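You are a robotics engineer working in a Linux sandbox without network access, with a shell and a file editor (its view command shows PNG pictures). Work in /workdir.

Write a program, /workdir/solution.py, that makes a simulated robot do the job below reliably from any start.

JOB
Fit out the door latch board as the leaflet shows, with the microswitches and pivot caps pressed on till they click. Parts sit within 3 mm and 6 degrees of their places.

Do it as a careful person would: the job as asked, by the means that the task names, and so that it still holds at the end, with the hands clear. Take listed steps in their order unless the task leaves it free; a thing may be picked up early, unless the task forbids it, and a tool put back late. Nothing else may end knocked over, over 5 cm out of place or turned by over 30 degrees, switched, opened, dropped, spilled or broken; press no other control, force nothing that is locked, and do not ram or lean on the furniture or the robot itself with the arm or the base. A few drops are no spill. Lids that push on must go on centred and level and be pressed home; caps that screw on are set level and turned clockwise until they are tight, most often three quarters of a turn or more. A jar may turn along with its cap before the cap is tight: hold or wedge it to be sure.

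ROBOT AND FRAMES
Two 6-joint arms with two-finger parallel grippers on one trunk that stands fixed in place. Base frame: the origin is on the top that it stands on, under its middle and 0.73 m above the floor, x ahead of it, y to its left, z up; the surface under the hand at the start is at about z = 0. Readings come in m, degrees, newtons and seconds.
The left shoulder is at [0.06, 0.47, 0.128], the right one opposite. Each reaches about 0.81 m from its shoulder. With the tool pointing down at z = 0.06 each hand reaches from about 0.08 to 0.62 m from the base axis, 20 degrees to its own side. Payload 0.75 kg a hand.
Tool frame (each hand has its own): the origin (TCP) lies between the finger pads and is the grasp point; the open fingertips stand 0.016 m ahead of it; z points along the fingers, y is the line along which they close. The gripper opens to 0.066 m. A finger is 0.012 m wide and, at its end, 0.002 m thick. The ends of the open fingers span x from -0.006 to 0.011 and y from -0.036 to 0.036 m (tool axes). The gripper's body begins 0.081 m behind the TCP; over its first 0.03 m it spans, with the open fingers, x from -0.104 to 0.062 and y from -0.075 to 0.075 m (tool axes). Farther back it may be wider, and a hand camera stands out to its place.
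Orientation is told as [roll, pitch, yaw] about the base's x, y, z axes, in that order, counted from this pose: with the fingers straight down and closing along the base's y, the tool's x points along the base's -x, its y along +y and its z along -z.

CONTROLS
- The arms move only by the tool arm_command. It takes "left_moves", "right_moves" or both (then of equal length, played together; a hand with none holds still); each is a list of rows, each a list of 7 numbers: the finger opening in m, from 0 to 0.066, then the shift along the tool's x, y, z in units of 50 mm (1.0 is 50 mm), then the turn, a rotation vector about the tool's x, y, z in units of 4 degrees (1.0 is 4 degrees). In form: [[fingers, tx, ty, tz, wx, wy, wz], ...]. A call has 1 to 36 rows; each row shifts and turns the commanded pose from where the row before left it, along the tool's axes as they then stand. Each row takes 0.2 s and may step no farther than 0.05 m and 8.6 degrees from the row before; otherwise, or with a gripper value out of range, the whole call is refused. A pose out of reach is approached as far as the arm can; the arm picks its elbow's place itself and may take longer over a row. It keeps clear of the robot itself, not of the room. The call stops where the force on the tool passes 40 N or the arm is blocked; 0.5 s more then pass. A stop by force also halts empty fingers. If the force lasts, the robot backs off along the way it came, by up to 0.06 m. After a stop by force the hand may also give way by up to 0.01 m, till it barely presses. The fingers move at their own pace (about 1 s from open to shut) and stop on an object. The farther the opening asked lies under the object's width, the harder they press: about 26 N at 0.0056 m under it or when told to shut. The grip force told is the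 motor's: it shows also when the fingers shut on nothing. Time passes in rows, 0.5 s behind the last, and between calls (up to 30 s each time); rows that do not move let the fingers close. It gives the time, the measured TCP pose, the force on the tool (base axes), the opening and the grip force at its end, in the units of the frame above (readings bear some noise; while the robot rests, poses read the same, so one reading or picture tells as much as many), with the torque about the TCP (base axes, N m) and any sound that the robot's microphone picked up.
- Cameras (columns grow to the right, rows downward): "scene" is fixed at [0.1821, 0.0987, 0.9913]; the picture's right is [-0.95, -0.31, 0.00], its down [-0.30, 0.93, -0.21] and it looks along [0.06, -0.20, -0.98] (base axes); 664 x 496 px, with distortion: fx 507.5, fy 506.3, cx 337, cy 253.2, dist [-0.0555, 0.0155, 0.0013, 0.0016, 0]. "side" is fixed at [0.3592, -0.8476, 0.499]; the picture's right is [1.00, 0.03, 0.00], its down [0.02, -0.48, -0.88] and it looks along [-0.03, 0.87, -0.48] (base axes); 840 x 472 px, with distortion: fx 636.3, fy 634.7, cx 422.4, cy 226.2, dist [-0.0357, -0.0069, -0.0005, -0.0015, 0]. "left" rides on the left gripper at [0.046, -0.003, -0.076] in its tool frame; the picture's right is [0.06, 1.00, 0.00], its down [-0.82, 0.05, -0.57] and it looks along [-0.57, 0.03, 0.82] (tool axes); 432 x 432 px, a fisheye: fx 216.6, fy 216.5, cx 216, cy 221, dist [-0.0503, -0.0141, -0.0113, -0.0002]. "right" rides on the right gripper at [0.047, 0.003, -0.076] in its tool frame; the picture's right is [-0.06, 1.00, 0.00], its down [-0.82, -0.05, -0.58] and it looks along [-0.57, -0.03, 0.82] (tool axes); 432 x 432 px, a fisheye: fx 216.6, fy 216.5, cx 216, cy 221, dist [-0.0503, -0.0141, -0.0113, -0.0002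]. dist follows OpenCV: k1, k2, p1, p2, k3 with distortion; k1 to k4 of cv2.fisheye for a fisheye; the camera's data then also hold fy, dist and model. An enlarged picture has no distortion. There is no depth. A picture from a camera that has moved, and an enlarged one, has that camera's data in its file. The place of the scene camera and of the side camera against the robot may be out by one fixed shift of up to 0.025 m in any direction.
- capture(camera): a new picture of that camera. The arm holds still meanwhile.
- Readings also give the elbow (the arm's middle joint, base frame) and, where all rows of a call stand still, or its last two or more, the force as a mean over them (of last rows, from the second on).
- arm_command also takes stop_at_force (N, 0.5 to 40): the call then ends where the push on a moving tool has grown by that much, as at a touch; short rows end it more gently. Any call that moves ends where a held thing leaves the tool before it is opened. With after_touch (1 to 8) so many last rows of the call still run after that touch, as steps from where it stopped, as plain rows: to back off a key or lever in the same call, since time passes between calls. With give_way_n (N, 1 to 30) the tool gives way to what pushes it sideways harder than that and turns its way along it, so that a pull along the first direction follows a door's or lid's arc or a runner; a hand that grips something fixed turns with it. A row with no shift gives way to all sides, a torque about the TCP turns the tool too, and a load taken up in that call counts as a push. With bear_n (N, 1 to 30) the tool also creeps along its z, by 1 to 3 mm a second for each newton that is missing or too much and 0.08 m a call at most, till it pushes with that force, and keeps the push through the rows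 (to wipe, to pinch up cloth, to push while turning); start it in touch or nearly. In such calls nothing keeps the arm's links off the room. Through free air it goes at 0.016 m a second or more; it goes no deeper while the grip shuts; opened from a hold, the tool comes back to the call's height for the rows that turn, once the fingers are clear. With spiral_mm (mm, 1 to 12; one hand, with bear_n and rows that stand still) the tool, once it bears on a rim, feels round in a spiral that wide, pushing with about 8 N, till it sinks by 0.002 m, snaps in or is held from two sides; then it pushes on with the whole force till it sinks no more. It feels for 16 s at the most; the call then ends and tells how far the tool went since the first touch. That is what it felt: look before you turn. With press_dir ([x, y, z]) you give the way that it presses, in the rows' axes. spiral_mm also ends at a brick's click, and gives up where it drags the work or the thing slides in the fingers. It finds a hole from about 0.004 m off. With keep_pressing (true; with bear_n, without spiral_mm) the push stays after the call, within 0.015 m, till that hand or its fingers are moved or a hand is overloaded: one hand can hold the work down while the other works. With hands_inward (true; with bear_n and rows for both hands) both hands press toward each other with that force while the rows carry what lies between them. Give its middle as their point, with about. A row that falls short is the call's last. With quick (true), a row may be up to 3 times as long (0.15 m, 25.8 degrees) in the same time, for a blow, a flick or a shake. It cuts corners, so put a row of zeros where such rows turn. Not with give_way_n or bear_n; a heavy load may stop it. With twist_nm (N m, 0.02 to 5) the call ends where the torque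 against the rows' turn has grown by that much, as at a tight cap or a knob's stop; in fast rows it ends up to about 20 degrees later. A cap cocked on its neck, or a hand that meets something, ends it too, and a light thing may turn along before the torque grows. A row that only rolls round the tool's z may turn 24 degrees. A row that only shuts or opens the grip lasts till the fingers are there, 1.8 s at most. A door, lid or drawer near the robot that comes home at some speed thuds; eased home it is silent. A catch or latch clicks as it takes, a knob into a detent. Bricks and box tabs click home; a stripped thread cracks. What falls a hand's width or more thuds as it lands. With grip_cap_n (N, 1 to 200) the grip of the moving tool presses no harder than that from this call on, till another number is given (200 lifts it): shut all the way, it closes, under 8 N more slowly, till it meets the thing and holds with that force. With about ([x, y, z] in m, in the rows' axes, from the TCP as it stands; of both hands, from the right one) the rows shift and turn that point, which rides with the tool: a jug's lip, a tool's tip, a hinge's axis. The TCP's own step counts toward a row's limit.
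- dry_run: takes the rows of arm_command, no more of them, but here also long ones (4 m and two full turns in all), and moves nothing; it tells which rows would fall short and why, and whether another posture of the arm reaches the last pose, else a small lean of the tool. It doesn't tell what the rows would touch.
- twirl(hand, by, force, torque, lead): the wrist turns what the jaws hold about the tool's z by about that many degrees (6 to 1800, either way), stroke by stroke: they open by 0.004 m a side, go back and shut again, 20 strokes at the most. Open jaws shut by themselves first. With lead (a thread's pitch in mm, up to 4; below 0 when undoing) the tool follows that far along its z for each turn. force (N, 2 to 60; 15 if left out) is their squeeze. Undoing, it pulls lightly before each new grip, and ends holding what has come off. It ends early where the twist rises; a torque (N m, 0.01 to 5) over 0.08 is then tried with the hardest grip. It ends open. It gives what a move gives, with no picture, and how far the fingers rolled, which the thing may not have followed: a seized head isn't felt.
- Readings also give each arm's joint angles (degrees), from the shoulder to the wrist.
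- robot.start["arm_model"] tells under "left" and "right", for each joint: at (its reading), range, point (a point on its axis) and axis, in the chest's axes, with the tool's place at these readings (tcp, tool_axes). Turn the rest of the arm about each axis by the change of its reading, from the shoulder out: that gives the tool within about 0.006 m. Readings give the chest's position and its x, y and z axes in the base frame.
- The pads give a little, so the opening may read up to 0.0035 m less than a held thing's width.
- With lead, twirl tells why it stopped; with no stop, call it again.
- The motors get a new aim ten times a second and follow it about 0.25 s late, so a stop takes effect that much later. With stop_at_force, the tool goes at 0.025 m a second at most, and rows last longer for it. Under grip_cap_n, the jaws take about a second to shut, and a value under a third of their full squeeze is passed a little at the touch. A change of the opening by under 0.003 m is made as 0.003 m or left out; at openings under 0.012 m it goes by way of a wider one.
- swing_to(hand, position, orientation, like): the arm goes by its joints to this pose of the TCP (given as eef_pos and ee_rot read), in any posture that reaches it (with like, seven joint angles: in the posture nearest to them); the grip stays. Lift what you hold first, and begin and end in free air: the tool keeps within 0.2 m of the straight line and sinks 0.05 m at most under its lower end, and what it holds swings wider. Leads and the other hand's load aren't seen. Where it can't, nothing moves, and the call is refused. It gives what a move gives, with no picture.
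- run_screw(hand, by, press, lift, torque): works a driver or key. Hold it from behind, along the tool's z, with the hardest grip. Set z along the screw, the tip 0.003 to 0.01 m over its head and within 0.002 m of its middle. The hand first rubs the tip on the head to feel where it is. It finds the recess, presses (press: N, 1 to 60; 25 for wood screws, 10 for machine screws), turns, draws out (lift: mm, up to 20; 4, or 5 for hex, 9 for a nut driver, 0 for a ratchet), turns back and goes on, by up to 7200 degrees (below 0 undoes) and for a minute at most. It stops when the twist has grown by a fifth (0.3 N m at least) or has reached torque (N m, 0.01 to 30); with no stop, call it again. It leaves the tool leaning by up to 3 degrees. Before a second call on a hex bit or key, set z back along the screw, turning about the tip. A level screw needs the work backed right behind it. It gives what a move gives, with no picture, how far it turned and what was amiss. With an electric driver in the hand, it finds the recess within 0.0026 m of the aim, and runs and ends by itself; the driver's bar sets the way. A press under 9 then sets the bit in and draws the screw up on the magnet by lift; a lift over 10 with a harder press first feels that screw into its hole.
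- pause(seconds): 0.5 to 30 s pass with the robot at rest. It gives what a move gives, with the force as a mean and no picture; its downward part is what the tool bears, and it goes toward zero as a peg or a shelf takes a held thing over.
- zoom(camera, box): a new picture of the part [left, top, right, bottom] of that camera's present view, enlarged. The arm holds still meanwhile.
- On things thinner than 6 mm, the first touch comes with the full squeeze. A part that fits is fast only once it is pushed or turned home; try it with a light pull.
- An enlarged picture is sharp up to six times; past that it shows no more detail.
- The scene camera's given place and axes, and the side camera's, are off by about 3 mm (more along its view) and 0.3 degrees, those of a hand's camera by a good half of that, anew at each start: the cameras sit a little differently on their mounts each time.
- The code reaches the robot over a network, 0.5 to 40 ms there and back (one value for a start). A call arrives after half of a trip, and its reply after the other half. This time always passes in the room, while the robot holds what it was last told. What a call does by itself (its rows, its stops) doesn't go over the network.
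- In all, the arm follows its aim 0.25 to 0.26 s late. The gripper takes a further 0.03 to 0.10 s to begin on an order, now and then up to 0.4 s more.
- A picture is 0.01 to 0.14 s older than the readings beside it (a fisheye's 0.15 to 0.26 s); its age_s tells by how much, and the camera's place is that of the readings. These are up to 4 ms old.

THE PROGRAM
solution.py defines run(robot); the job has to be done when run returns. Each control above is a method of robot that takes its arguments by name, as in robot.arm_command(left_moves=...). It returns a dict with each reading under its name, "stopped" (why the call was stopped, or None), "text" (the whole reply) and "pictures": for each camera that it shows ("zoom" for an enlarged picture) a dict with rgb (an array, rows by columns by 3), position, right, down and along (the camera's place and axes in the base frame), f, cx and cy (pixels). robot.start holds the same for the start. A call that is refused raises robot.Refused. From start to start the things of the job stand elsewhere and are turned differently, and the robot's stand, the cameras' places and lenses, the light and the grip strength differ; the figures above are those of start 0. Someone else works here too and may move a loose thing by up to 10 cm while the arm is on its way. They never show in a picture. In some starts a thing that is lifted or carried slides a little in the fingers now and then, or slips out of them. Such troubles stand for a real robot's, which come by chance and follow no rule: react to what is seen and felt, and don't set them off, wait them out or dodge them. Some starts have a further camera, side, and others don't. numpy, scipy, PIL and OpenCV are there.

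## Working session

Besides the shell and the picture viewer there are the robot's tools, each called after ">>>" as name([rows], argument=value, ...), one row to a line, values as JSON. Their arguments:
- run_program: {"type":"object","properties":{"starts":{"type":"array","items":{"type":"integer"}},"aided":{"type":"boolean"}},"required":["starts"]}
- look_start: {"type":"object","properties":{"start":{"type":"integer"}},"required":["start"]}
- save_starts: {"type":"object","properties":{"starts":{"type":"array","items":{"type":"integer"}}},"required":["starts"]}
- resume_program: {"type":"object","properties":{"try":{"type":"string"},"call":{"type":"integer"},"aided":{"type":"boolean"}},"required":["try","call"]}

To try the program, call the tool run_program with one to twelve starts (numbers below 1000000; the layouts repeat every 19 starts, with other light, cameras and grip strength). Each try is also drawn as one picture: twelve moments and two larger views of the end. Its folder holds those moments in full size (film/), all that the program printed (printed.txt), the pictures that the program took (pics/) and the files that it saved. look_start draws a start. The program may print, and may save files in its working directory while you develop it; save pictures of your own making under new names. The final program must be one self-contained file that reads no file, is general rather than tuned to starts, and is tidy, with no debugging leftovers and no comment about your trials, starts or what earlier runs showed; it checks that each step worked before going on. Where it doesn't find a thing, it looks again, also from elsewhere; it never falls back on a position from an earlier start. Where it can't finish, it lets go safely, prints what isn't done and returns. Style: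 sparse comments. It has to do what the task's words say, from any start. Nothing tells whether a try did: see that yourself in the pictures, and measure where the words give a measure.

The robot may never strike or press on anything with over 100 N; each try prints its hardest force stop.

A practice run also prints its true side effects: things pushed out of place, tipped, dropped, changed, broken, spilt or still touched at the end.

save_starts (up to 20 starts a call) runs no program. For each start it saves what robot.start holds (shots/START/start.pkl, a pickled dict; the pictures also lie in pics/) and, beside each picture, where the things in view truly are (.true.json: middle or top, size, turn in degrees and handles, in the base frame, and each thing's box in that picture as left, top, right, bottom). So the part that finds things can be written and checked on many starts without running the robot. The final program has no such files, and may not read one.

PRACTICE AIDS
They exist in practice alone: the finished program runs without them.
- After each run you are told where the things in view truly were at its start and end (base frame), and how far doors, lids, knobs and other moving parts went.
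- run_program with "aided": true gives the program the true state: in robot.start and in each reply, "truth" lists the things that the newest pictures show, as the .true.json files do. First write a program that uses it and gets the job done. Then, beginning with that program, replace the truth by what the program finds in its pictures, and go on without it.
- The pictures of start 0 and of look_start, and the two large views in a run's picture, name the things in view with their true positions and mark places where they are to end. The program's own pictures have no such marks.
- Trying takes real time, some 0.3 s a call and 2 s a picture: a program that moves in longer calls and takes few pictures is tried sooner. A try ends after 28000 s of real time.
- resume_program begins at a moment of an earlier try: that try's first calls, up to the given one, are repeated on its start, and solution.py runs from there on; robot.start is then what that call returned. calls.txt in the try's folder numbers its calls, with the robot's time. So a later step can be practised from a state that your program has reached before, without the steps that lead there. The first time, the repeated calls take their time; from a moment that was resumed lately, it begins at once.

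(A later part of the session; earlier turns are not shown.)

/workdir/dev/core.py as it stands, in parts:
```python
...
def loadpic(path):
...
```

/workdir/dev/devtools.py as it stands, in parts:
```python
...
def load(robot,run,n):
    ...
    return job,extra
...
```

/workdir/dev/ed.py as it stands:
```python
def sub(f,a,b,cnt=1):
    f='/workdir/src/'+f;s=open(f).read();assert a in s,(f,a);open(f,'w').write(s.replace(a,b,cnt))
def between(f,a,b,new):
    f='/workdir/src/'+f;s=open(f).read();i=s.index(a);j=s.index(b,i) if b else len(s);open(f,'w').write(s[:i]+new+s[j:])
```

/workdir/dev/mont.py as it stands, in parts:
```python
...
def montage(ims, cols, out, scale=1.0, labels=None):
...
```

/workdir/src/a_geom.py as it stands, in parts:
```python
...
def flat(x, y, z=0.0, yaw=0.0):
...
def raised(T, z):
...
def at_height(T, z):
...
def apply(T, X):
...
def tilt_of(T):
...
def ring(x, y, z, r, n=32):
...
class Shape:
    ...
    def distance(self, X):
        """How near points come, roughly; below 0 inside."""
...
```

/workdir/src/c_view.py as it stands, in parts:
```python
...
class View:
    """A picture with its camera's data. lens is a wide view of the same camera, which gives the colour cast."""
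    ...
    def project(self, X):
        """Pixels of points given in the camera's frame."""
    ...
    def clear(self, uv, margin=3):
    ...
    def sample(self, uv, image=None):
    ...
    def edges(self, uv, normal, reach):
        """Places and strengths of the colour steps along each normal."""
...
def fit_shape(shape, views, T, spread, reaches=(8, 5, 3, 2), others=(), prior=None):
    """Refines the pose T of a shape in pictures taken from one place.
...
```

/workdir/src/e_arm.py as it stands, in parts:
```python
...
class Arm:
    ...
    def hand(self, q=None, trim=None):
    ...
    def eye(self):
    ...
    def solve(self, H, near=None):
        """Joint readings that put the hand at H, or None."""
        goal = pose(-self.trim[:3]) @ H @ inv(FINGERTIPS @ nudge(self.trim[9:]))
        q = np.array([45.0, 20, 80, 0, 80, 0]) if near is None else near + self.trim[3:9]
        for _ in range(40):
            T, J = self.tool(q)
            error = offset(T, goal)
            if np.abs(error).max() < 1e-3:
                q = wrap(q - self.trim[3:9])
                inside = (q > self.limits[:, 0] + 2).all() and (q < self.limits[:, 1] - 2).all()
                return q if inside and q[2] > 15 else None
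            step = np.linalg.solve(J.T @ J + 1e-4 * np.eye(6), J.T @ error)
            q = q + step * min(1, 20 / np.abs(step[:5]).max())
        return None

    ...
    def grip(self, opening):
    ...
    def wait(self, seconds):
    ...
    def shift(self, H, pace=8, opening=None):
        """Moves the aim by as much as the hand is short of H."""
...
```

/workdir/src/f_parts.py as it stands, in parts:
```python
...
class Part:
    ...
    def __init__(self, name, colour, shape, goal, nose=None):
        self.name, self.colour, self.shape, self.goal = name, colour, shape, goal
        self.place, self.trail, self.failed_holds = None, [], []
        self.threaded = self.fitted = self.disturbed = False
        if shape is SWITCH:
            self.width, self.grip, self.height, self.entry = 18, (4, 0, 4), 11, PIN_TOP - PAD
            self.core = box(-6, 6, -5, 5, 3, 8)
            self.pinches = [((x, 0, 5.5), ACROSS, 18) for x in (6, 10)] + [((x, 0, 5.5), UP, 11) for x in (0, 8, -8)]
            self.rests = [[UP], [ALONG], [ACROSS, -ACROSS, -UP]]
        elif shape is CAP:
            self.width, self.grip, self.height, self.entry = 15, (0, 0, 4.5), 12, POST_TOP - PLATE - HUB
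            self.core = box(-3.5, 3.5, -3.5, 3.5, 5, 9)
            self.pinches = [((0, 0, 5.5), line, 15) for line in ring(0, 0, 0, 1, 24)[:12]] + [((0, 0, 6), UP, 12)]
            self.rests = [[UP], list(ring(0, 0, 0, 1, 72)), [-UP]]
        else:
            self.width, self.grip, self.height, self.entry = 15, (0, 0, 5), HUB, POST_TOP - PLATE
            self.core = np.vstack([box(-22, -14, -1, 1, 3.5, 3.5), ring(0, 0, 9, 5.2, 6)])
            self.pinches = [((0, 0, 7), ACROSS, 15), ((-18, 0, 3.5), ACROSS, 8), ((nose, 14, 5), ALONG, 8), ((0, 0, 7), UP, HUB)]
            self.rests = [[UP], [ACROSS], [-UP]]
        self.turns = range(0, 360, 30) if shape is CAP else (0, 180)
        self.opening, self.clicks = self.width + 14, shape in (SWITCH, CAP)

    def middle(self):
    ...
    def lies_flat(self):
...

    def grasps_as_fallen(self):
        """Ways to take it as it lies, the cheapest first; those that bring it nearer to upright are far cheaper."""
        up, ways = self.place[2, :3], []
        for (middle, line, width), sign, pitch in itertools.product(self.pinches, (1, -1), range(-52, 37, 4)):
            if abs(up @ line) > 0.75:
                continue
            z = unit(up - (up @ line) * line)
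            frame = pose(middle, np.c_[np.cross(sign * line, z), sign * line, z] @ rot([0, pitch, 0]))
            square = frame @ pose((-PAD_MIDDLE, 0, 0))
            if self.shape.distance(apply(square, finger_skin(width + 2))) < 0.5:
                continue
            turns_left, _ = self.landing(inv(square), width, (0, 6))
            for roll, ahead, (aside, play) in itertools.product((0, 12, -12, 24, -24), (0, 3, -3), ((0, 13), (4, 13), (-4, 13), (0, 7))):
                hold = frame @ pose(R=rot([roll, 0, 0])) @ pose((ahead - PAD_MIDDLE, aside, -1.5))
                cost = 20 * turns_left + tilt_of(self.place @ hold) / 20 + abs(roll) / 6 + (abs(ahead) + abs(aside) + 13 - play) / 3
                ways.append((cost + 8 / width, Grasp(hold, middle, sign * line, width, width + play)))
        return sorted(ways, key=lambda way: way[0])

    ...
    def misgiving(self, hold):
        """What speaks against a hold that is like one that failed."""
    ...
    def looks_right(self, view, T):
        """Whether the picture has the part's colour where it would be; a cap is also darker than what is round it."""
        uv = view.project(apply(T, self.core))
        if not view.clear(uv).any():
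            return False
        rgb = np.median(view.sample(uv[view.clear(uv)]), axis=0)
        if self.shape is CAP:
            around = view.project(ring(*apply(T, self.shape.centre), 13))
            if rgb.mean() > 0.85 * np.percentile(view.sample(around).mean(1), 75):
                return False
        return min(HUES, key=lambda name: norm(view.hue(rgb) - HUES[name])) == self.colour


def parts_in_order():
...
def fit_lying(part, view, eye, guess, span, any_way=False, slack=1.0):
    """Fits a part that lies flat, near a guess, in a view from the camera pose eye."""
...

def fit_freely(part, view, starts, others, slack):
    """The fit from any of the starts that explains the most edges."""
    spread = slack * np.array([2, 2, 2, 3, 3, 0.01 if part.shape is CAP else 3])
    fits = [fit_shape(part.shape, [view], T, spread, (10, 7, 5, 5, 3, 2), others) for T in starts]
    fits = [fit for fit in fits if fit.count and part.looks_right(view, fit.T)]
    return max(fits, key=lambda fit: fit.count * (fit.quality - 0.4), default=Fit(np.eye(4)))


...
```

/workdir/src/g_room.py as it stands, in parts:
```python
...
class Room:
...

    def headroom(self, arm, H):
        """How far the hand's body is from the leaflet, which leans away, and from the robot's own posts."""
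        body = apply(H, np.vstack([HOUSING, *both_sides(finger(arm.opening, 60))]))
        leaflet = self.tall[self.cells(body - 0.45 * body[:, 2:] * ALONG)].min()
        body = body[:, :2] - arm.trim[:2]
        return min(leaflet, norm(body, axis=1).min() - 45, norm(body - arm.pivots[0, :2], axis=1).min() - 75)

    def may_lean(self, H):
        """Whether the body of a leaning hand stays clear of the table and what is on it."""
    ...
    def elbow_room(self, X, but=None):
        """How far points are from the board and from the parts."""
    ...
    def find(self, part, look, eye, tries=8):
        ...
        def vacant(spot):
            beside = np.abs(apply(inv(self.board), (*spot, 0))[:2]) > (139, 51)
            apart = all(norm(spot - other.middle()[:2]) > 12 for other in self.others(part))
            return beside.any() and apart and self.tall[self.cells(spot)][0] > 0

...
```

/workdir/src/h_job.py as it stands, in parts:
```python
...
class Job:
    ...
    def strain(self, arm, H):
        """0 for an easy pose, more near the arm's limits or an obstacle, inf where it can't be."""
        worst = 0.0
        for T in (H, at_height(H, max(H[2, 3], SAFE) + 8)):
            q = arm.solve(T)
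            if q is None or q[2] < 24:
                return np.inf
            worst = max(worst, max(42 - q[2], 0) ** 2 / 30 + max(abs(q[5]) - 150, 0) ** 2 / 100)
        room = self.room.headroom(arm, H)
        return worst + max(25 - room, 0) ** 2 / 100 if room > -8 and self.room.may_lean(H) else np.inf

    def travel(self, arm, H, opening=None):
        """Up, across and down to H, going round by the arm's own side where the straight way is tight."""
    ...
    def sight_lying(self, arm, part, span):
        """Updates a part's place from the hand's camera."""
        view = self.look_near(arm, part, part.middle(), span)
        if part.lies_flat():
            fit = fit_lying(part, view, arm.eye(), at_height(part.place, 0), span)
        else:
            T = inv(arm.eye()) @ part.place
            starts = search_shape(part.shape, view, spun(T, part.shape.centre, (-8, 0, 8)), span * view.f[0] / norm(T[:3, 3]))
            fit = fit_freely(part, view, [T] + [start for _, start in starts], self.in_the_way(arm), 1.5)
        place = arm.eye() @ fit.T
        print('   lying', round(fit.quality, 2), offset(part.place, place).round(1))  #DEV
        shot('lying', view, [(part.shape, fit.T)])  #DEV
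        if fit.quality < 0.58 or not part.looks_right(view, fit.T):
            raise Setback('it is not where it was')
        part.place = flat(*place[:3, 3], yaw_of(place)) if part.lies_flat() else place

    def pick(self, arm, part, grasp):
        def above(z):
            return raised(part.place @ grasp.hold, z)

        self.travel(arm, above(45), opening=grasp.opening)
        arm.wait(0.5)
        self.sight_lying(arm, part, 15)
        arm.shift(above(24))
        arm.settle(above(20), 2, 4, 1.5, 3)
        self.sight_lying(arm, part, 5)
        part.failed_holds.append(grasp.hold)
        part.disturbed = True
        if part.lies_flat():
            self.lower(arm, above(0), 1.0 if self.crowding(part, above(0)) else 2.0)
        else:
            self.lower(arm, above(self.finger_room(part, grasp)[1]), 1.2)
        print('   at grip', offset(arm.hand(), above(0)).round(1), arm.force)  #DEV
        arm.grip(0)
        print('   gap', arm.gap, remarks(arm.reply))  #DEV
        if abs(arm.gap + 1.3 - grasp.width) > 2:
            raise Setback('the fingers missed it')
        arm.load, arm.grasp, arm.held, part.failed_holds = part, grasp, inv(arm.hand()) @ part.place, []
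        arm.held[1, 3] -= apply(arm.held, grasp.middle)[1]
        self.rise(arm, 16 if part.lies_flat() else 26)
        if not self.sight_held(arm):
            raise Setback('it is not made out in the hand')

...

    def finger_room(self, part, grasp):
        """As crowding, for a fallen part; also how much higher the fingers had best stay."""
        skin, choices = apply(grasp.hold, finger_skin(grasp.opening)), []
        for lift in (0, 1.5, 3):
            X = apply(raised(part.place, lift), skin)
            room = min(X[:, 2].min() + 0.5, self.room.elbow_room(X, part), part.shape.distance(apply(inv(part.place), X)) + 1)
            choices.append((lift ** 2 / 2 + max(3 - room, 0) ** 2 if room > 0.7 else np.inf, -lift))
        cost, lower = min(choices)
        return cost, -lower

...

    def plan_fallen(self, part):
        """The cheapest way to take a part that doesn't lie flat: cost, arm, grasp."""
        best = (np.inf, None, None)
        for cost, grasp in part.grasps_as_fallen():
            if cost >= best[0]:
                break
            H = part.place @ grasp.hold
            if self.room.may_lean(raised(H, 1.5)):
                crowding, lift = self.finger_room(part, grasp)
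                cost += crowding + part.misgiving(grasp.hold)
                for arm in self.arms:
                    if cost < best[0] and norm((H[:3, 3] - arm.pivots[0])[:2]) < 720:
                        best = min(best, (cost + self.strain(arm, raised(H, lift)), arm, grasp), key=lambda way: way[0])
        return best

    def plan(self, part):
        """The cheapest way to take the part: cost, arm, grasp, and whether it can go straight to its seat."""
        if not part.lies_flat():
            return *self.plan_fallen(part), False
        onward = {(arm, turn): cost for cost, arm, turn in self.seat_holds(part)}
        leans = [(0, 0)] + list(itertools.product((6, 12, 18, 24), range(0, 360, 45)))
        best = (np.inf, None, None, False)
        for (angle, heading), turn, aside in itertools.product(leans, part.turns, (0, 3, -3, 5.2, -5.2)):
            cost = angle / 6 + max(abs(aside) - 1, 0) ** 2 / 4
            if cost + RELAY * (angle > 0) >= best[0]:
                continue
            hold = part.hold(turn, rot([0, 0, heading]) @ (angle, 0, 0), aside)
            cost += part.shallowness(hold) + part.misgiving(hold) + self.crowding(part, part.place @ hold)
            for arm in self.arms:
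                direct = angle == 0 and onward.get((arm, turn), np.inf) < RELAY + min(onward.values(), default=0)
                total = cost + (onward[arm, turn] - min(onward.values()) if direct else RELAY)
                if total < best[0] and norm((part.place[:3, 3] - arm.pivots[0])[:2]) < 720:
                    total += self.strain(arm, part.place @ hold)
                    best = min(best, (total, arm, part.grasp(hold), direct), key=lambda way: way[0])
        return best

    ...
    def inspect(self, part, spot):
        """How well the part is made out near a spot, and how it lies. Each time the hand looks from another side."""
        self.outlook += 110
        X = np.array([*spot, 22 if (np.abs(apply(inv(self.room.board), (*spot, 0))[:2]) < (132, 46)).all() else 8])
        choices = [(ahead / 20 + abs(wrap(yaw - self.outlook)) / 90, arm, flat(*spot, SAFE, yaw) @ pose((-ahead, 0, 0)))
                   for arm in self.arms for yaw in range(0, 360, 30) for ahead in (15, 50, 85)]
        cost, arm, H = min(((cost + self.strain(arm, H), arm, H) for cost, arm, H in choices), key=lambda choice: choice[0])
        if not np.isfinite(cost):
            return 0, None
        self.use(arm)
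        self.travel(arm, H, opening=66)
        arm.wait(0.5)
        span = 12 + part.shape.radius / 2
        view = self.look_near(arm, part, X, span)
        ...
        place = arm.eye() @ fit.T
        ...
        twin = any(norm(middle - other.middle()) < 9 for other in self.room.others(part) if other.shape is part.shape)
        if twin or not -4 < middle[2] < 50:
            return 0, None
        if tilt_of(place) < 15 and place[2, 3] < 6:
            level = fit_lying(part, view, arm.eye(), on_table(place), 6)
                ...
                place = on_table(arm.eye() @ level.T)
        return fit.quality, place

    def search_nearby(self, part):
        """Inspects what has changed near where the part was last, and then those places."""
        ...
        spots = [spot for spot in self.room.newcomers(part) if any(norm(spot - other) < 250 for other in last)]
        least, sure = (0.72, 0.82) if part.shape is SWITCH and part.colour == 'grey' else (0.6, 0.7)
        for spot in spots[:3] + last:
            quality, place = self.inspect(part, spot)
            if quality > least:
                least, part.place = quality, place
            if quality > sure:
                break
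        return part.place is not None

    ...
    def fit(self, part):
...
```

```bash
cd /workdir; ls dev; cat runs/027_start4016/pics/019_zoom.json; cat dev/core.py | head -80; cat dev/t34.py
```

```text
__pycache__
a0.txt
a1.txt
allp.pkl
arm0.py
ba.py
base0.py
board1.pkl
board2.pkl
board3.pkl
boards.pkl
build.py
bviews.pkl
cal.pkl
core.py
devtools.py
drop1.py
drop2.py
drops.pkl
ed.py
good_022.py
main.py
mont.py
parts1.pkl
plot.py
pviews.pkl
res15.pkl
shapes.py
slides.py
story.sh
sum.sh
t1.py
t10.py
t11.py
t12.py
t13.py
t14.py
t15.py
t16.py
t17.py
t18.py
t19.py
t2.py
t20.py
t21.py
t22.py
t23.py
t24.py
t25.py
t26.py
t27.py
t28.py
t29.py
t3.py
t30.py
t31.py
t32.py
t33.py
t34.py
t4.py
t5.py
t6.py
t7.py
t8.py
t9.py
{"position": [-0.0133, 0.0439, 0.9646], "right": [-0.5321, -0.8467, 0.0], "down": [-0.814, 0.5116, -0.2751], "along": [0.2329, -0.1464, -0.9614], "f": 3175.6, "cx": 116.2, "cy": 187.2, "age_s": 0.098}import glob,pickle,sys,os
for f in sorted(glob.glob('/workdir/src/[a-y]_*.py')): exec(compile(open(f).read(),f,'exec'))
from mont import montage
from PIL import Image
np.set_printoptions(suppress=True,linewidth=200)
def draw(view,items,scale=2,gamma=1):
    im=cv2.resize((255*(view.rgb/255.)**gamma).astype(np.uint8),None,fx=scale,fy=scale,interpolation=cv2.INTER_CUBIC)
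    for it in items:
        shape,T=it[:2];col=it[2] if len(it)>2 else (255,0,0)
        i,uv,n=view.outline(shape,T,it[3] if len(it)>3 else ())
        for u in np.rint((uv+0.5)*scale-0.5).astype(int): im[u[1]:u[1]+1+(scale>1.5),u[0]:u[0]+1+(scale>1.5)]=col
    return im
import json
def loadpic(path):
    d=json.load(open(path[:-4]+'.json'));d['rgb']=np.array(Image.open(path).convert('RGB'));return d
LOG=[]

def remarks(reply):
    plain = ('t:', 'left_', 'right_', 'chest ', 'left joints', 'right joints')
    return ' '.join(line for line in reply['text'].splitlines() if not line.startswith(plain))
from devtools import *
import time
D=pickle.load(open('drops.pkl','rb'));P=parts_in_order()
rng=np.random.default_rng(int(sys.argv[1])+5)
for k,d in enumerate(D):
    part=P[d['part']];v=d['views'][1];t0=time.time();v.mat_hue=mat_tone(d['views'][0].image)[:2]
    c=d['c']+np.r_[rng.normal(0,4,2),0];c[2]=rng.choice([7,22]) if 10<c[2]<20 else 7 if c[2]<10 else 22
    if k%2!=int(sys.argv[1])%2: continue
    oth=[(BOARD,inv(d['eye'])@d['board'],-1.5)]
    f=fit_fallen(part,v,apply(inv(d['eye']),c),12+part.shape.radius/2,oth);W=d['eye']@f.T
    bad=abs(tilt_of(W)-d['truth']['tilt'])>12 or f.quality<0.7
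    if bad: print(k,part.name[:12],'true',d['truth']['tilt'],'got %.0f'%tilt_of(W),'q %.2f n %d'%(f.quality,f.count),'%.0fs'%(time.time()-t0),flush=True)
    if part.colour!='grey' and d['truth']['foot_top_z'][1]>0.022:
        X=apply(inv(d['board']),c);X=apply(d['board'],np.r_[np.clip(X[:2],(-120,-40),(120,40)),22])
        for q in (P[0],P[5]):
            f=fit_fallen(q,v,apply(inv(d['eye']),X),12+q.shape.radius/2,oth)
            print(k,'   false',q.name[:9],'q %.2f n %d'%(f.quality,f.count),apply(inv(d['board'])@d['eye']@f.T,q.shape.centre).round(),flush=True)
```

```bash
cd /workdir; grep -n -A10 "def looks_right" src_v2/*.py; grep -n "looks_right" src_v2/*.py | cut -c1-170; cat > dev/t35.py <<'E'
from devtools import *
rows=[]
for d in sorted(glob.glob('/workdir/runs/02[2-7]_start*')):
    ck=glob.glob(d+'/ck*_cal.pkl')
    if not ck: continue
    job,_=pickle.load(open(ck[0],'rb'))
    lens=View(loadpic(d+'/pics/000_scene.png'));eye=job.room.eye
    for f in sorted(glob.glob(d+'/pics/0[0-3]?_zoom.png'))[3:]:
        p=loadpic(f)
        if norm(np.array(p['position'])*1000-lens.T[:3,3])>20: continue
        v=View(p,lens);ray=eye[:3,:3]@v.T[:3,:3].T@v.T[:3,:3]@np.r_[(np.array([v.w/2,v.h/2])-v.c)/v.f,1]
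        X=eye[:3,3]+ray*(6-eye[2,3])/ray[2]
        P=parts_in_order()
        near=[k for k,q in enumerate(job.room.parts[:5]) if q.place is not None and norm(apply(q.place,q.shape.centre)[:2]-X[:2])<25]
        if near:
            part=P[near[0]];T=inv(eye)@job.room.parts[near[0]].place;q=1
        else:
            part=P[5];fit=fit_lying(part,v,eye,flat(*X[:2]),13,True,2);T=fit.T;q=fit.quality
            if q<0.7: continue
        uv=v.project(apply(T,part.core));rgb=np.median(v.sample(uv),axis=0)
        around=v.project(ring(*apply(T,part.shape.centre),13))
        rows.append((d[-13:],part.name[:9],round(q,2),v.hue(rgb).round(2),rgb.round(),round(rgb.mean()/np.percentile(v.sample(around).mean(1),75),2),part.looks_right(v,T)))
pickle.dump(rows,open('t35.pkl','wb'))
for n in sorted({r[1] for r in rows}):
    R=[r for r in rows if r[1]==n];H=np.array([r[3] for r in R]);print(n,len(R),H.min(0),H.max(0),np.median(H,0),np.percentile([r[5] for r in R],[0,50,100]))
for r in rows:
    if not r[-1]: print(r)
E
cd dev; export OMP_NUM_THREADS=1; time python t35.py
```

```text
src_v2/f_parts.py:42:    def looks_right(self, view, T):
src_v2/f_parts.py-43-        uv = view.project(apply(T, self.face))
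src_v2/f_parts.py-44-        if not view.clear(uv).any():
src_v2/f_parts.py-45-            return False
src_v2/f_parts.py-46-        hue, _ = against_mat(view.image, ~view.blocked)
src_v2/f_parts.py-47-        hue = np.median(view.sample(uv[view.clear(uv)], hue), axis=0)
src_v2/f_parts.py-48-        return min(HUES, key=lambda name: norm(hue - HUES[name])) == self.colour
src_v2/f_parts.py-49-
src_v2/f_parts.py-50-
src_v2/f_parts.py-51-def parts_in_order():
src_v2/f_parts.py-52-    parts = [Part(f'{colour} microswitch', colour, SWITCH, seat) for colour, seat in SEATS.items()]
src_v2/f_parts.py:42:    def looks_right(self, view, T):
src_v2/g_room.py:88:            print('   find', part.name, spot.round(), round(fit.quality, 2), part.looks_right(view, fit.T), (apply(place, part.shape.centre)[:2] - spo
src_v2/g_room.py:89:            if fit.quality > best[0] and part.looks_right(view, fit.T) and vacant(apply(place, part.shape.centre)[:2]):
src_v2/h_job.py:139:        if fit.quality < 0.58 or not part.looks_right(view, fit.T):
blue micr 34 [-0.13  0.47] [0.09 0.6 ] [0.045 0.525] [0.40000001 1.00999999 1.21000004]
first piv 67 [0.2  0.09] [0.25 0.17] [0.22 0.14] [0.40000001 0.66000003 1.07000005]
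grey micr 34 [0.19 0.15] [0.21 0.18] [0.2  0.16] [1.         1.01499999 1.27999997]
orange la 42 [ 0.68 -0.65] [ 0.83 -0.17] [ 0.78 -0.31] [0.54000002 1.29999995 1.44000006]
red micro 33 [ 0.77 -0.1 ] [1.07 0.1 ] [0.94 0.05] [0.38       1.01999998 1.17999995]
yellow la 37 [ 0.32 -1.12] [ 0.35 -0.52] [ 0.34 -0.67] [0.46000001 1.25999999 1.64999998]
('023_start2004', 'first piv', np.float32(0.94), array([0.23, 0.15], dtype=float32), array([88., 85., 81.], dtype=float32), np.float32(1.04), False)
('024_start3007', 'first piv', np.float32(0.92), array([0.23, 0.14], dtype=float32), array([113., 103.,  91.], dtype=float32), np.float32(1.07), False)
('024_start3009', 'first piv', np.float32(0.93), array([0.22, 0.14], dtype=float32), array([91., 77., 68.], dtype=float32), np.float32(0.92), False)
('024_start3009', 'first piv', np.float32(0.93), array([0.23, 0.14], dtype=float32), array([103.,  87.,  78.], dtype=float32), np.float32(0.98), False)
('024_start3011', 'first piv', np.float32(0.94), array([0.22, 0.14], dtype=float32), array([77., 77., 73.], dtype=float32), np.float32(0.96), False)
('025_start4002', 'first piv', np.float32(0.94), array([0.22, 0.15], dtype=float32), array([92., 91., 88.], dtype=float32), np.float32(0.88), False)
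('025_start4003', 'first piv', np.float32(0.93), array([0.22, 0.15], dtype=float32), array([73., 74., 71.], dtype=float32), np.float32(0.91), False)
('025_start4005', 'first piv', np.float32(0.95), array([0.23, 0.15], dtype=float32), array([77., 73., 69.], dtype=float32), np.float32(0.95), False)
('026_start4012', 'first piv', np.float32(0.94), array([0.23, 0.15], dtype=float32), array([97., 96., 97.], dtype=float32), np.float32(0.95), False)
('027_start4011', 'first piv', np.float32(0.95), array([0.22, 0.16], dtype=float32), array([85., 84., 87.], dtype=float32), np.float32(0.9), False)
('027_start4016', 'first piv', np.float32(0.95), array([0.22, 0.16], dtype=float32), array([62., 59., 58.], dtype=float32), np.float32(0.87), False)
('027_start4016', 'first piv', np.float32(0.95), array([0.23, 0.15], dtype=float32), array([67., 64., 62.], dtype=float32), np.float32(0.92), False)
('027_start4016', 'first piv', np.float32(0.96), array([0.23, 0.17], dtype=float32), array([62., 59., 58.], dtype=float32), np.float32(0.86), False)
('027_start4016', 'first piv', np.float32(0.94), array([0.22, 0.16], dtype=float32), array([66., 63., 62.], dtype=float32), np.float32(0.92), False)
('027_start4017', 'first piv', np.float32(0.93), array([0.22, 0.14], dtype=float32), array([73., 72., 69.], dtype=float32), np.float32(0.86), False)
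('027_start4018', 'first piv', np.float32(0.89), array([0.23, 0.13], dtype=float32), array([84., 75., 64.], dtype=float32), np.float32(0.94), False)
real	0m19.596s
user	0m17.193s
sys	0m0.415s
```

```bash
cd /workdir/dev; python - <<'E'
from ed import *
sub('../src/f_parts.py','''            around = view.project(ring(*apply(T, self.shape.centre), 13))
            if rgb.mean() > 0.85 * np.percentile(view.sample(around).mean(1), 75):
                return False
''','''            uv = view.project(ring(*apply(T, self.shape.centre), 13))
            around = view.sample(uv)
            pale = around[view.clear(uv) & (view.hue(around).mean(1) > 0.11)].mean(1)
            if len(pale) > 20 and rgb.mean() > 0.85 * np.percentile(pale, 75):
                return False
''')
sub('../src/f_parts.py','a cap is also darker than what is round it.','a cap is also darker than the board.')
E
export OMP_NUM_THREADS=1; python t35.py | cut -c1-150; python - <<'E'
from devtools import *
for d in ('027_start4013','027_start4015','027_start4017'):
    for f in sorted(glob.glob(f'/workdir/runs/{d}/ck*'))[:9]:
        job,_=pickle.load(open(f,'rb'))
        print(f[-32:],*[(a.q.round(),a.aim.round()) for a in job.arms if norm(a.hand()[:3,3]-a.rest[:3,3])>40])
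print(job.arms[0].limits)
E
sed -n 80,112p ../runs/027_start4013/out.txt | cut -c1-200
```

```text
blue micr 34 [-0.13  0.47] [0.09 0.6 ] [0.045 0.525] [0.40000001 1.00999999 1.21000004]
first piv 67 [0.2  0.09] [0.25 0.17] [0.22 0.14] [0.40000001 0.66000003 1.07000005]
grey micr 34 [0.19 0.15] [0.21 0.18] [0.2  0.16] [1.         1.01499999 1.27999997]
orange la 42 [ 0.68 -0.65] [ 0.83 -0.17] [ 0.78 -0.31] [0.54000002 1.29999995 1.44000006]
red micro 33 [ 0.77 -0.1 ] [1.07 0.1 ] [0.94 0.05] [0.38       1.01999998 1.17999995]
yellow la 37 [ 0.32 -1.12] [ 0.35 -0.52] [ 0.34 -0.67] [0.46000001 1.25999999 1.64999998]
runs/027_start4013/ck074_cal.pkl
/027_start4013/ck136_setback.pkl (array([76., 27., 81., -4., 73.,  4.]), array([76., 27., 81., -4., 73.,  4.]))
ns/027_start4013/ck169_hover.pkl (array([ 58.,  34.,  71.,  -2.,  75., 152.]), array([ 58.,  33.,  72.,  -2.,  74., 152.]))
ns/027_start4013/ck223_hover.pkl (array([60., 34., 72., -1., 75., 57.]), array([60., 33., 72., -1., 75., 57.]))
/027_start4013/ck277_setback.pkl (array([ 69.,  28.,  82.,  -2.,  73., 119.]), array([ 69.,  28.,  82.,  -2.,  73., 119.]))
ns/027_start4013/ck411_hover.pkl (array([ 52.,  23.,  91.,  -1.,  68., 140.]), array([ 52.,  21.,  91.,  -1.,  67., 141.]))
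/027_start4013/ck440_setback.pkl (array([  48.,   12.,   92.,  175.,  -77., -172.]), array([  48.,   12.,   92.,  175.,  -77., -172.]))
/027_start4013/ck446_setback.pkl (array([  48.,   12.,   93.,  175.,  -76., -172.]), array([  48.,   12.,   93.,  175.,  -76., -172.]))
/027_start4013/ck454_setback.pkl (array([  54.,   45.,   50.,  175.,  -87., -173.]), array([  54.,   45.,   50.,  175.,  -87., -173.]))
runs/027_start4015/ck075_cal.pkl
/027_start4015/ck097_setback.pkl (array([ 52.,  32.,  70.,   5.,  79., -16.]), array([ 52.,  32.,  70.,   5.,  79., -16.]))
/027_start4015/ck154_setback.pkl (array([  32.,    2.,  134.,  100.,   23., -130.]), array([  32.,    2.,  134.,  100.,   23., -131.]))
uns/027_start4015/ck242_lost.pkl (array([ 59.,   8.,  94.,  -2.,  81., 129.]), array([ 59.,   7.,  94.,  -2.,  80., 129.]))
/027_start4015/ck242_setback.pkl (array([ 59.,   8.,  94.,  -2.,  81., 129.]), array([ 59.,   7.,  94.,  -2.,  80., 129.]))
/027_start4015/ck258_setback.pkl (array([ 33.,   2., 137., -68., -20.,  37.]), array([ 33.,   1., 136., -69., -20.,  38.]))
/027_start4015/ck261_setback.pkl (array([  39.,  -19.,  139., -169.,  -26.,  163.]), array([  39.,  -19.,  139., -169.,  -26.,  163.]))
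/027_start4015/ck264_setback.pkl (array([  38.,  -24.,  138., -170.,  -41.,  175.]), array([  38.,  -24.,  138., -170.,  -41.,  175.]))
/027_start4015/ck267_setback.pkl (array([  38.,  -24.,  138., -170.,  -46.,  175.]), array([  38.,  -24.,  138., -170.,  -46.,  175.]))
runs/027_start4017/ck090_cal.pkl
/027_start4017/ck112_setback.pkl (array([ 51.,  36.,  63.,  -1.,  81., -34.]), array([ 51.,  36.,  63.,  -1.,  81., -34.]))
ns/027_start4017/ck149_hover.pkl (array([ 53.,  41.,  58.,  -0.,  82., -38.]), array([ 53.,  40.,  58.,  -0.,  81., -38.]))
ns/027_start4017/ck253_hover.pkl (array([56., 37., 66., -2., 74., 57.]), array([57., 37., 65., -2., 74., 57.]))
/027_start4017/ck312_setback.pkl (array([ 68.,  27.,  81.,  -1.,  74., -97.]), array([ 68.,  27.,  81.,  -1.,  74., -97.]))
ns/027_start4017/ck398_hover.pkl (array([ 49.,  28.,  82.,  -3.,  67., 140.]), array([ 49.,  27.,  83.,  -3.,  67., 140.]))
/027_start4017/ck443_setback.pkl (array([ 59.,  36.,  67.,  -3.,  78., -29.]), array([ 59.,  36.,  67.,  -3.,  78., -29.]))
/027_start4017/ck516_setback.pkl (array([  75.,   27.,  102.,  138.,   -5., -150.]), array([ 75.,  26., 101., -36.,   6.,  26.]))
/027_start4017/ck522_setback.pkl (array([  75.,   23.,  104.,  153.,    0., -162.]), array([  75.,   23.,  104.,  153.,    0., -162.]))
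[[-175.  175.]
 [-104.   70.]
 [   2.  178.]
 [-175.  175.]
 [-105.  126.]
 [-175.  175.]]
blue microswitch: it slipped out of the fingers
## checkpoint 277 setback
   TRUTH blue microswitch [-109.  -18.   27.] tilt 90
   inspect [290.  62.] 0.94 434 tilt 90 [-108.  -17.   28.] True
blue microswitch [-108.  -17.   28.] tilt 90 left relay 22.1 lean 24 aside 0 pinch (8, 0, 5.5) 11 24
   lying 0.95 [-0.5  0.2 -1.2 -1.1  1.   0.2]
   lying 0.94 [-0.1  0.3  0.2 -0.4  0.1  0. ]
   lower (-10.7 1.0 22.7 F2)(-6.3 1.0 17.3 F1)(-6.9 0.3 15.6 F1)(-7.4 -0.9 14.1 F3)(-5.1 0.3 11.9 F3)(-3.5 0.2 9.3 F2)(-2.2 -0.9 5.6 F2)(-0.9 -1.2 2.6 F2)(-0.2 0.4 1.1 F2)(0.4 0.5 0.3 F2)
   at grip [ 0.5 -0.5 -0.3  0.  -0.1  0.1] [0.2 0.4 2.2]
   gap 10.5 
   held 0.96 [-0.3  0.1  0.2  0.7 -0.1 -0.1] gap 10.5
   held 0.93 [ 0.1  0.1 -0.1  0.1  0.  -0. ] gap 10.5
   landing 1 tilt 90 hand 61 low -0.0
blue microswitch [ -62. -104.   20.] tilt 90 left relay 6.3 lean 36 aside 0 pinch (10, 0, 5.5) 18 31
   lying 0.85 [-1.2  1.1  1.9 -0.7  0.  -0. ]
   lying 0.86 [ 0.3  0.2  1.  -0.2 -0.1 -1. ]
   lower (-9.6 -3.5 17.7 F1)(-9.2 -5.1 16.6 F1)(-9.4 -5.9 15.6 F2)(-8.2 -5.3 14.7 F2)(-8.0 -4.9 14.4 F0)(-6.1 -3.1 11.8 F2)(-4.3 -2.8 8.7 F2)(-1.8 -2.0 5.1 F2)(-0.2 -0.7 1.6 F3)(1.9 1.2 -1.2 F1)(0.7 0
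   at grip [-0.1 -0.7  0.6 -0.1 -0.3 -0.2] [-0.4  1.2  1.8]
   gap 18.1 
   held 0.63 [ -0.2  -5.8  -3.5 -24.2   0.9  -0.4] gap 17.0
   held 0.73 [ -3.3  -1.4  -2.3 -22.8  10.4   1.9] gap 17.0
   held 0.86 [ 1.3 -3.5 -3.2 -1.8 -0.  -0.6] gap 17.0
   landing 0 tilt 14 hand 54 low 0.0
blue microswitch [ -25. -165.    5.] tilt 0 right direct 0.0 lean 0 aside 0 pinch (4, 0, 4) 18 32
   lying 0.92 [ 0.4 -0.4  0.1  0.  -0.   5.3]
   lying 0.92 [ 0.3 -0.5 -0.3 -0.  -0.   0. ]
   at grip [ 0.9  0.1 -0.7  0.1  0.  -0.2] [-0.6  1.4  3. ]
   gap 17.0 
   held 0.91 [ 0.2 -0.1 -0.1 -0.2 -0.1  0.2] gap 17.0
   held 0.91 [ 0.  -0.  -0.1  0.1  0.1 -0.4] gap 17.0
   board 0.88 [-0.14  0.16 -0.19  0.07  0.19  0.12]
## checkpoint 411 hover
   thread (-0.8 1.9 18.4 F1)(0.3 1.0 14.4 F-0)(0.1 1.2 14.4 F1)(1.2 2.0 13.0 F3)(0.8 0.3 9.0 F2)(-0.3 -0.7 4.3 F2)(-0.9 -0.3 3.0 F2)(-0.4 -0.7 1.7 F2)(-0.1 0.6 0.0 F2)(0.2 -0.1 -1.9 F1)(0.2 -0.3 -4.0 
```

```bash
cd /workdir/dev; grep -A3 "tilt 9[01] .* lean [35]" ../runs/027_start4017/out.txt | grep -E "lying|checkpoint" | head; grep -A3 "tilt 9[01] .* lean [35]" ../runs/027_start4018/out.txt | grep -E "lying|checkpoint" | head -5;  grep -A3 "tilt 9[01] .* lean [5]" ../runs/027_start4015/out.txt | grep -E "lying|checkpoint" | head -5; ls ../runs/027_start4017/o5*.jpg ../runs/027_start4018/o5*.jpg ../runs/027_start4015/o*.jpg ../runs/027_start4011/o1[01]*.jpg| xargs -n1 basename | tr '\n' ' '
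```

```text
   lying 0.0 [-55.7  -6.9 156.3  86.3  -7.6  10.5]
## checkpoint 532 setback
   lying 0.0 [-53.5  -5.  158.4  88.   -8.6   4.5]
## checkpoint 542 setback
   lying 0.0 [-56.6  -6.3 156.4  86.5  -7.6  10.6]
## checkpoint 562 setback
   lying 0.0 [-55.1 -14.1 156.7  90.5  -8.4   5.6]
## checkpoint 572 setback
   lying 0.0 [-55.3  -5.4 156.6  87.6  -7.4   9.9]
## checkpoint 582 setback
   lying 0.0 [  2.2 -75.3 152.8  36.6  83.2   0.9]
## checkpoint 395 setback
   lying 0.0 [ -6.9 -78.1 153.6  35.9  80.4   4.1]
## checkpoint 407 setback
   lying 0.0 [ -35.8   98.1   78.9 -110.   -11.6 -116.6]
## checkpoint 154 setback
   lying 0.0 [ -40.8   98.3   75.5 -103.8  -14.2 -121.1]
## checkpoint 258 setback
o102_held.jpg o115_inspect.jpg o119_lying.jpg o079_lying.jpg o082_lying.jpg o091_held.jpg o104_inspect.jpg o108_lying.jpg o112_lying.jpg o129_held.jpg o138_held.jpg o154_lying.jpg o161_inspect.jpg o164_inspect.jpg o167_inspect.jpg o249_inspect.jpg o252_inspect.jpg o255_inspect.jpg o258_lying.jpg o509_lying.jpg o512_lying.jpg o529_inspect.jpg o532_lying.jpg o539_inspect.jpg o542_lying.jpg o549_inspect.jpg o552_lying.jpg o559_inspect.jpg o562_lying.jpg o569_inspect.jpg o572_lying.jpg o579_inspect.jpg o582_lying.jpg o589_inspect.jpg o592_lying.jpg o595_lying.jpg o515_lying.jpg o518_lying.jpg o532_held.jpg o538_held.jpg o558_lying.jpg o562_lying.jpg o579_held.jpg o586_held.jpg 
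```

```bash
cd /workdir/dev; python - <<'E'
from mont import montage
R='/workdir/runs/'
fs=[R+'027_start4017/o532_lying.jpg',R+'027_start4017/o529_inspect.jpg',R+'027_start4018/o395_lying.jpg',R+'027_start4015/o154_lying.jpg',R+'027_start4015/o161_inspect.jpg',R+'027_start4017/o589_inspect.jpg']
montage(fs,3,'../v/m.png',0.5,[f[-25:] for f in fs])
E
```

```text
(no output)
```

View /workdir/v/m.png

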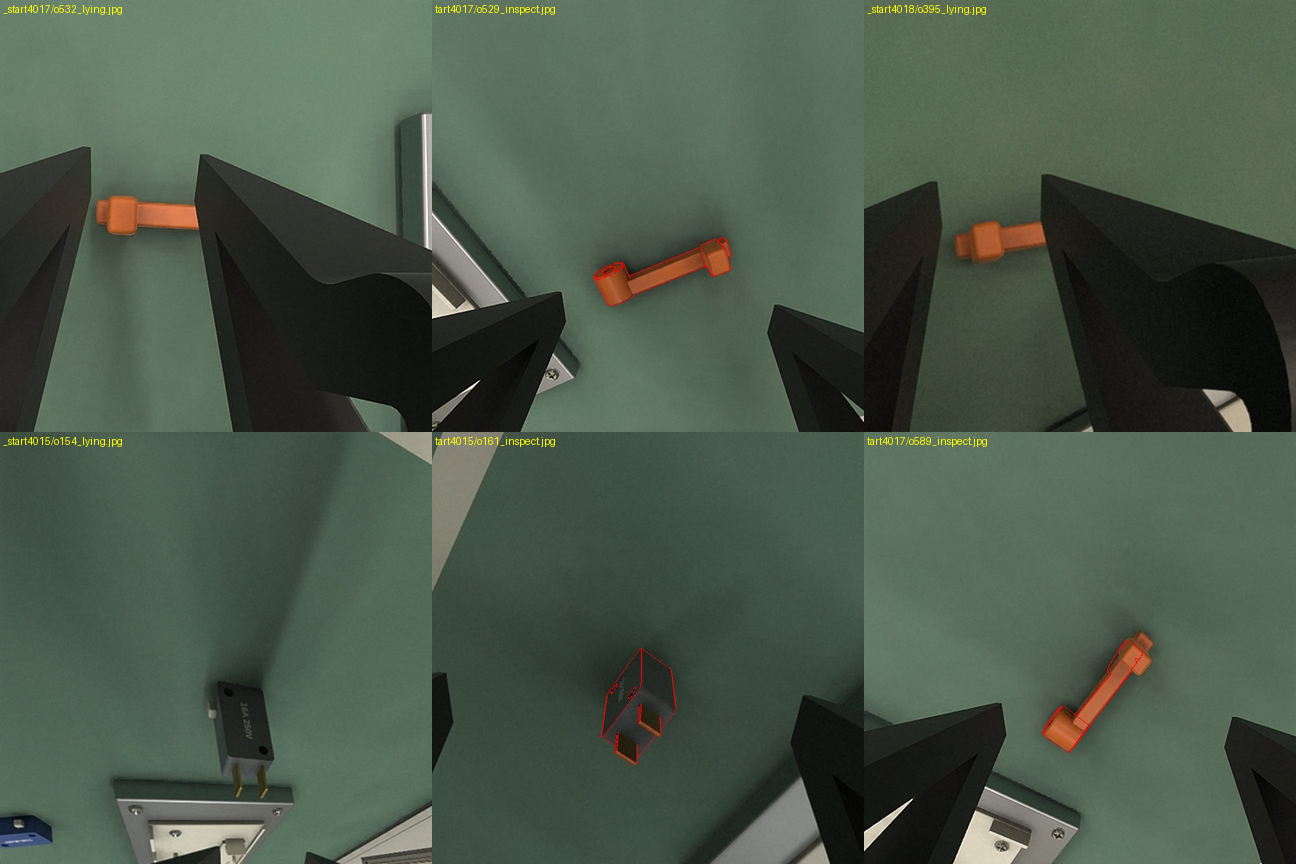

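```bash
cd /workdir/dev; cat ed.py; python - <<'E'
from ed import *
E_='../src/e_arm.py';F='../src/f_parts.py';G='../src/g_room.py';H='../src/h_job.py'
sub(E_,'''        """Joint readings that put the hand at H, or None."""''','''        """Joint readings that put the hand at H with elbow and wrist bent, or None."""''')
sub(E_,"return q if inside and q[2] > 15 else None","return q if inside and q[2] > 15 and q[4] > 12 else None")
sub(H,'''            if q is None or q[2] < 24:
                return np.inf
            worst = max(worst, max(42 - q[2], 0) ** 2 / 30 + max(abs(q[5]) - 150, 0) ** 2 / 100)
''','''            if q is None or min(q[2], q[4]) < 24:
                return np.inf
            worst = max(worst, max(42 - min(q[2], q[4]), 0) ** 2 / 30 + max(abs(q[5]) - 150, 0) ** 2 / 100)
''')
# looking at a fallen part
sub(F,'''def fit_freely(part, view, starts, others, slack):
    """The fit from any of the starts that explains the most edges."""
    spread = slack * np.array([2, 2, 2, 3, 3, 0.01 if part.shape is CAP else 3])
    fits = [fit_shape(part.shape, [view], T, spread, (10, 7, 5, 5, 3, 2), others) for T in starts]
    fits = [fit for fit in fits if fit.count and part.looks_right(view, fit.T)]
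    return max(fits, key=lambda fit: fit.count * (fit.quality - 0.4), default=Fit(np.eye(4)))
''','''def fit_freely(part, view, starts, others, slack):
    """Of the fits from these starts, the one that explains the most edges; the part's colour counts too."""
    spread = slack * np.array([2, 2, 2, 3, 3, 0.01 if part.shape is CAP else 3])
    fits = [fit_shape(part.shape, [view], T, spread, (10, 7, 5, 5, 3, 2), others) for T in starts]
    return max(fits, key=lambda fit: fit.count * (fit.quality - 0.4) * (1 if part.looks_right(view, fit.T) else 0.5),
               default=Fit(np.eye(4)))
''')
sub(F,"self.core = np.vstack([box(-22, -14, -1, 1, 3.5, 3.5), ring(0, 0, 9, 5.2, 6)])","self.core = np.vstack([box(-22, -14, -1, 1, 3.5, 3.5), ring(0, 0, 9, 5.2, 6), ring(nose, 12, 6, 1, 3)])")
sub(H,'''            fit = fit_lying(part, view, arm.eye(), at_height(part.place, 0), span)
        else:''','''            fit = fit_lying(part, view, arm.eye(), at_height(part.place, 0), span)
            fit.quality *= part.looks_right(view, fit.T)
        else:''')
sub(H,"if fit.quality < 0.58 or not part.looks_right(view, fit.T):","if fit.quality < 0.58:")
sub(H,'''        self.travel(arm, above(45), opening=grasp.opening)
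        arm.wait(0.5)
        self.sight_lying(arm, part, 15)
        arm.shift(above(24))
''','''        self.travel(arm, above(45), opening=grasp.opening if part.lies_flat() else 60)
        arm.wait(0.5)
        self.sight_lying(arm, part, 15)
        if not part.lies_flat():
            arm.grip(grasp.opening)
        arm.shift(above(24))
''')
sub(H,'''        if twin or not -4 < middle[2] < 50:
            return 0, None
''','''        if twin or not part.looks_right(view, fit.T) or not -5 < apply(place, part.shape.vertices)[:, 2].min() < 35:
            return 0, None
''')
sub(H,'''        return fit.quality, place

    def search_nearby''','''        like_board = part.shape is SWITCH and part.colour == 'grey' and self.room.over_board(middle[:2])
        return fit.quality - 0.12 * like_board, place

    def search_nearby''')
sub(H,'''        least, sure = (0.72, 0.82) if part.shape is SWITCH and part.colour == 'grey' else (0.6, 0.7)
        for spot in spots[:3] + last:
            quality, place = self.inspect(part, spot)
            if quality > least:
                least, part.place = quality, place
            if quality > sure:
                break
''','''        best = 0.6
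        for spot in spots[:3] + last:
            quality, place = self.inspect(part, spot)
            if quality > best:
                best, part.place = quality, place
            if quality > 0.7:
                break
''')
sub(H,"X = np.array([*spot, 22 if (np.abs(apply(inv(self.room.board), (*spot, 0))[:2]) < (132, 46)).all() else 8])","X = np.array([*spot, 22 if self.room.over_board(spot, -6) else 8])")
sub(G,'''    def headroom(self''','''    def over_board(self, spot, margin=0):
        return (np.abs(apply(inv(self.board), (*spot, 0))[:2]) < np.add((139, 51), margin)).all()

    def headroom(self''')
sub(G,'''            beside = np.abs(apply(inv(self.board), (*spot, 0))[:2]) > (139, 51)
''','')
sub(G,"return beside.any() and apart and","return apart and not self.over_board(spot) and")
# next stage
sub(F,'''    def grasps_as_fallen(self):
        """Ways to take it as it lies, the cheapest first; those that bring it nearer to upright are far cheaper."""
        up, ways = self.place[2, :3], []''','''    def grasps_as_fallen(self, place):
        """Ways to take it if it lies so, the cheapest first; those that bring it nearer to upright are far cheaper."""
        up, ways = place[2, :3], []''')
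sub(F,"tilt_of(self.place @ hold) / 20","tilt_of(place @ hold) / 20")
sub(H,'''    def finger_room(self, part, grasp):''','''    def finger_room(self, part, place, grasp):''')
sub(H,'''            X = apply(raised(part.place, lift), skin)
            room = min(X[:, 2].min() + 0.5, self.room.elbow_room(X, part), part.shape.distance(apply(inv(part.place), X)) + 1)
''','''            X = apply(raised(place, lift), skin)
            room = min(X[:, 2].min() + 0.5, self.room.elbow_room(X, part), part.shape.distance(apply(inv(place), X)) + 1)
''')
sub(H,"self.finger_room(part, grasp)[1]","self.finger_room(part, part.place, grasp)[1]")
between(H,'    def plan_fallen(self','    def plan(self','''    def plan_fallen(self, part, place, ways):
        """The cheapest of these ways to take a part that doesn't lie flat: cost, arm, grasp."""
        best = (np.inf, None, None)
        for cost, grasp in ways:
            if cost >= best[0]:
                break
            H = place @ grasp.hold
            if self.room.may_lean(raised(H, 1.5)):
                crowding, lift = self.finger_room(part, place, grasp)
                cost += crowding + part.misgiving(grasp.hold)
                for arm in self.arms:
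                    if cost < best[0] and norm((H[:3, 3] - arm.pivots[0])[:2]) < 720:
                        best = min(best, (cost + self.strain(arm, raised(H, lift)), arm, grasp), key=lambda way: way[0])
        return best

''')
sub(H,"return *self.plan_fallen(part), False","return *self.plan_fallen(part, part.place, part.grasps_as_fallen(part.place)), False")
E
grep -n "def relay_spot" -A30 ../src/h_job.py | head -5; grep -n "def plan_fallen\|def plan(" ../src/h_job.py
```

```text
def sub(f,a,b,cnt=1):
    f='/workdir/src/'+f;s=open(f).read();assert a in s,(f,a);open(f,'w').write(s.replace(a,b,cnt))
def between(f,a,b,new):
    f='/workdir/src/'+f;s=open(f).read();i=s.index(a);j=s.index(b,i) if b else len(s);open(f,'w').write(s[:i]+new+s[j:])
401:    def relay_spot(self, arm, lie):
402-        """A free place for the part in this hand, lying so, from which a hand can take it to its seat."""
403-        part, held = arm.load, arm.held
404-        holds, best = self.seat_holds(part), (np.inf, None)
405-        takers = [taker for cost, taker, _ in holds if cost <= holds[0][0] + 1]
365:    def plan_fallen(self, part, place, ways):
380:    def plan(self, part):
```

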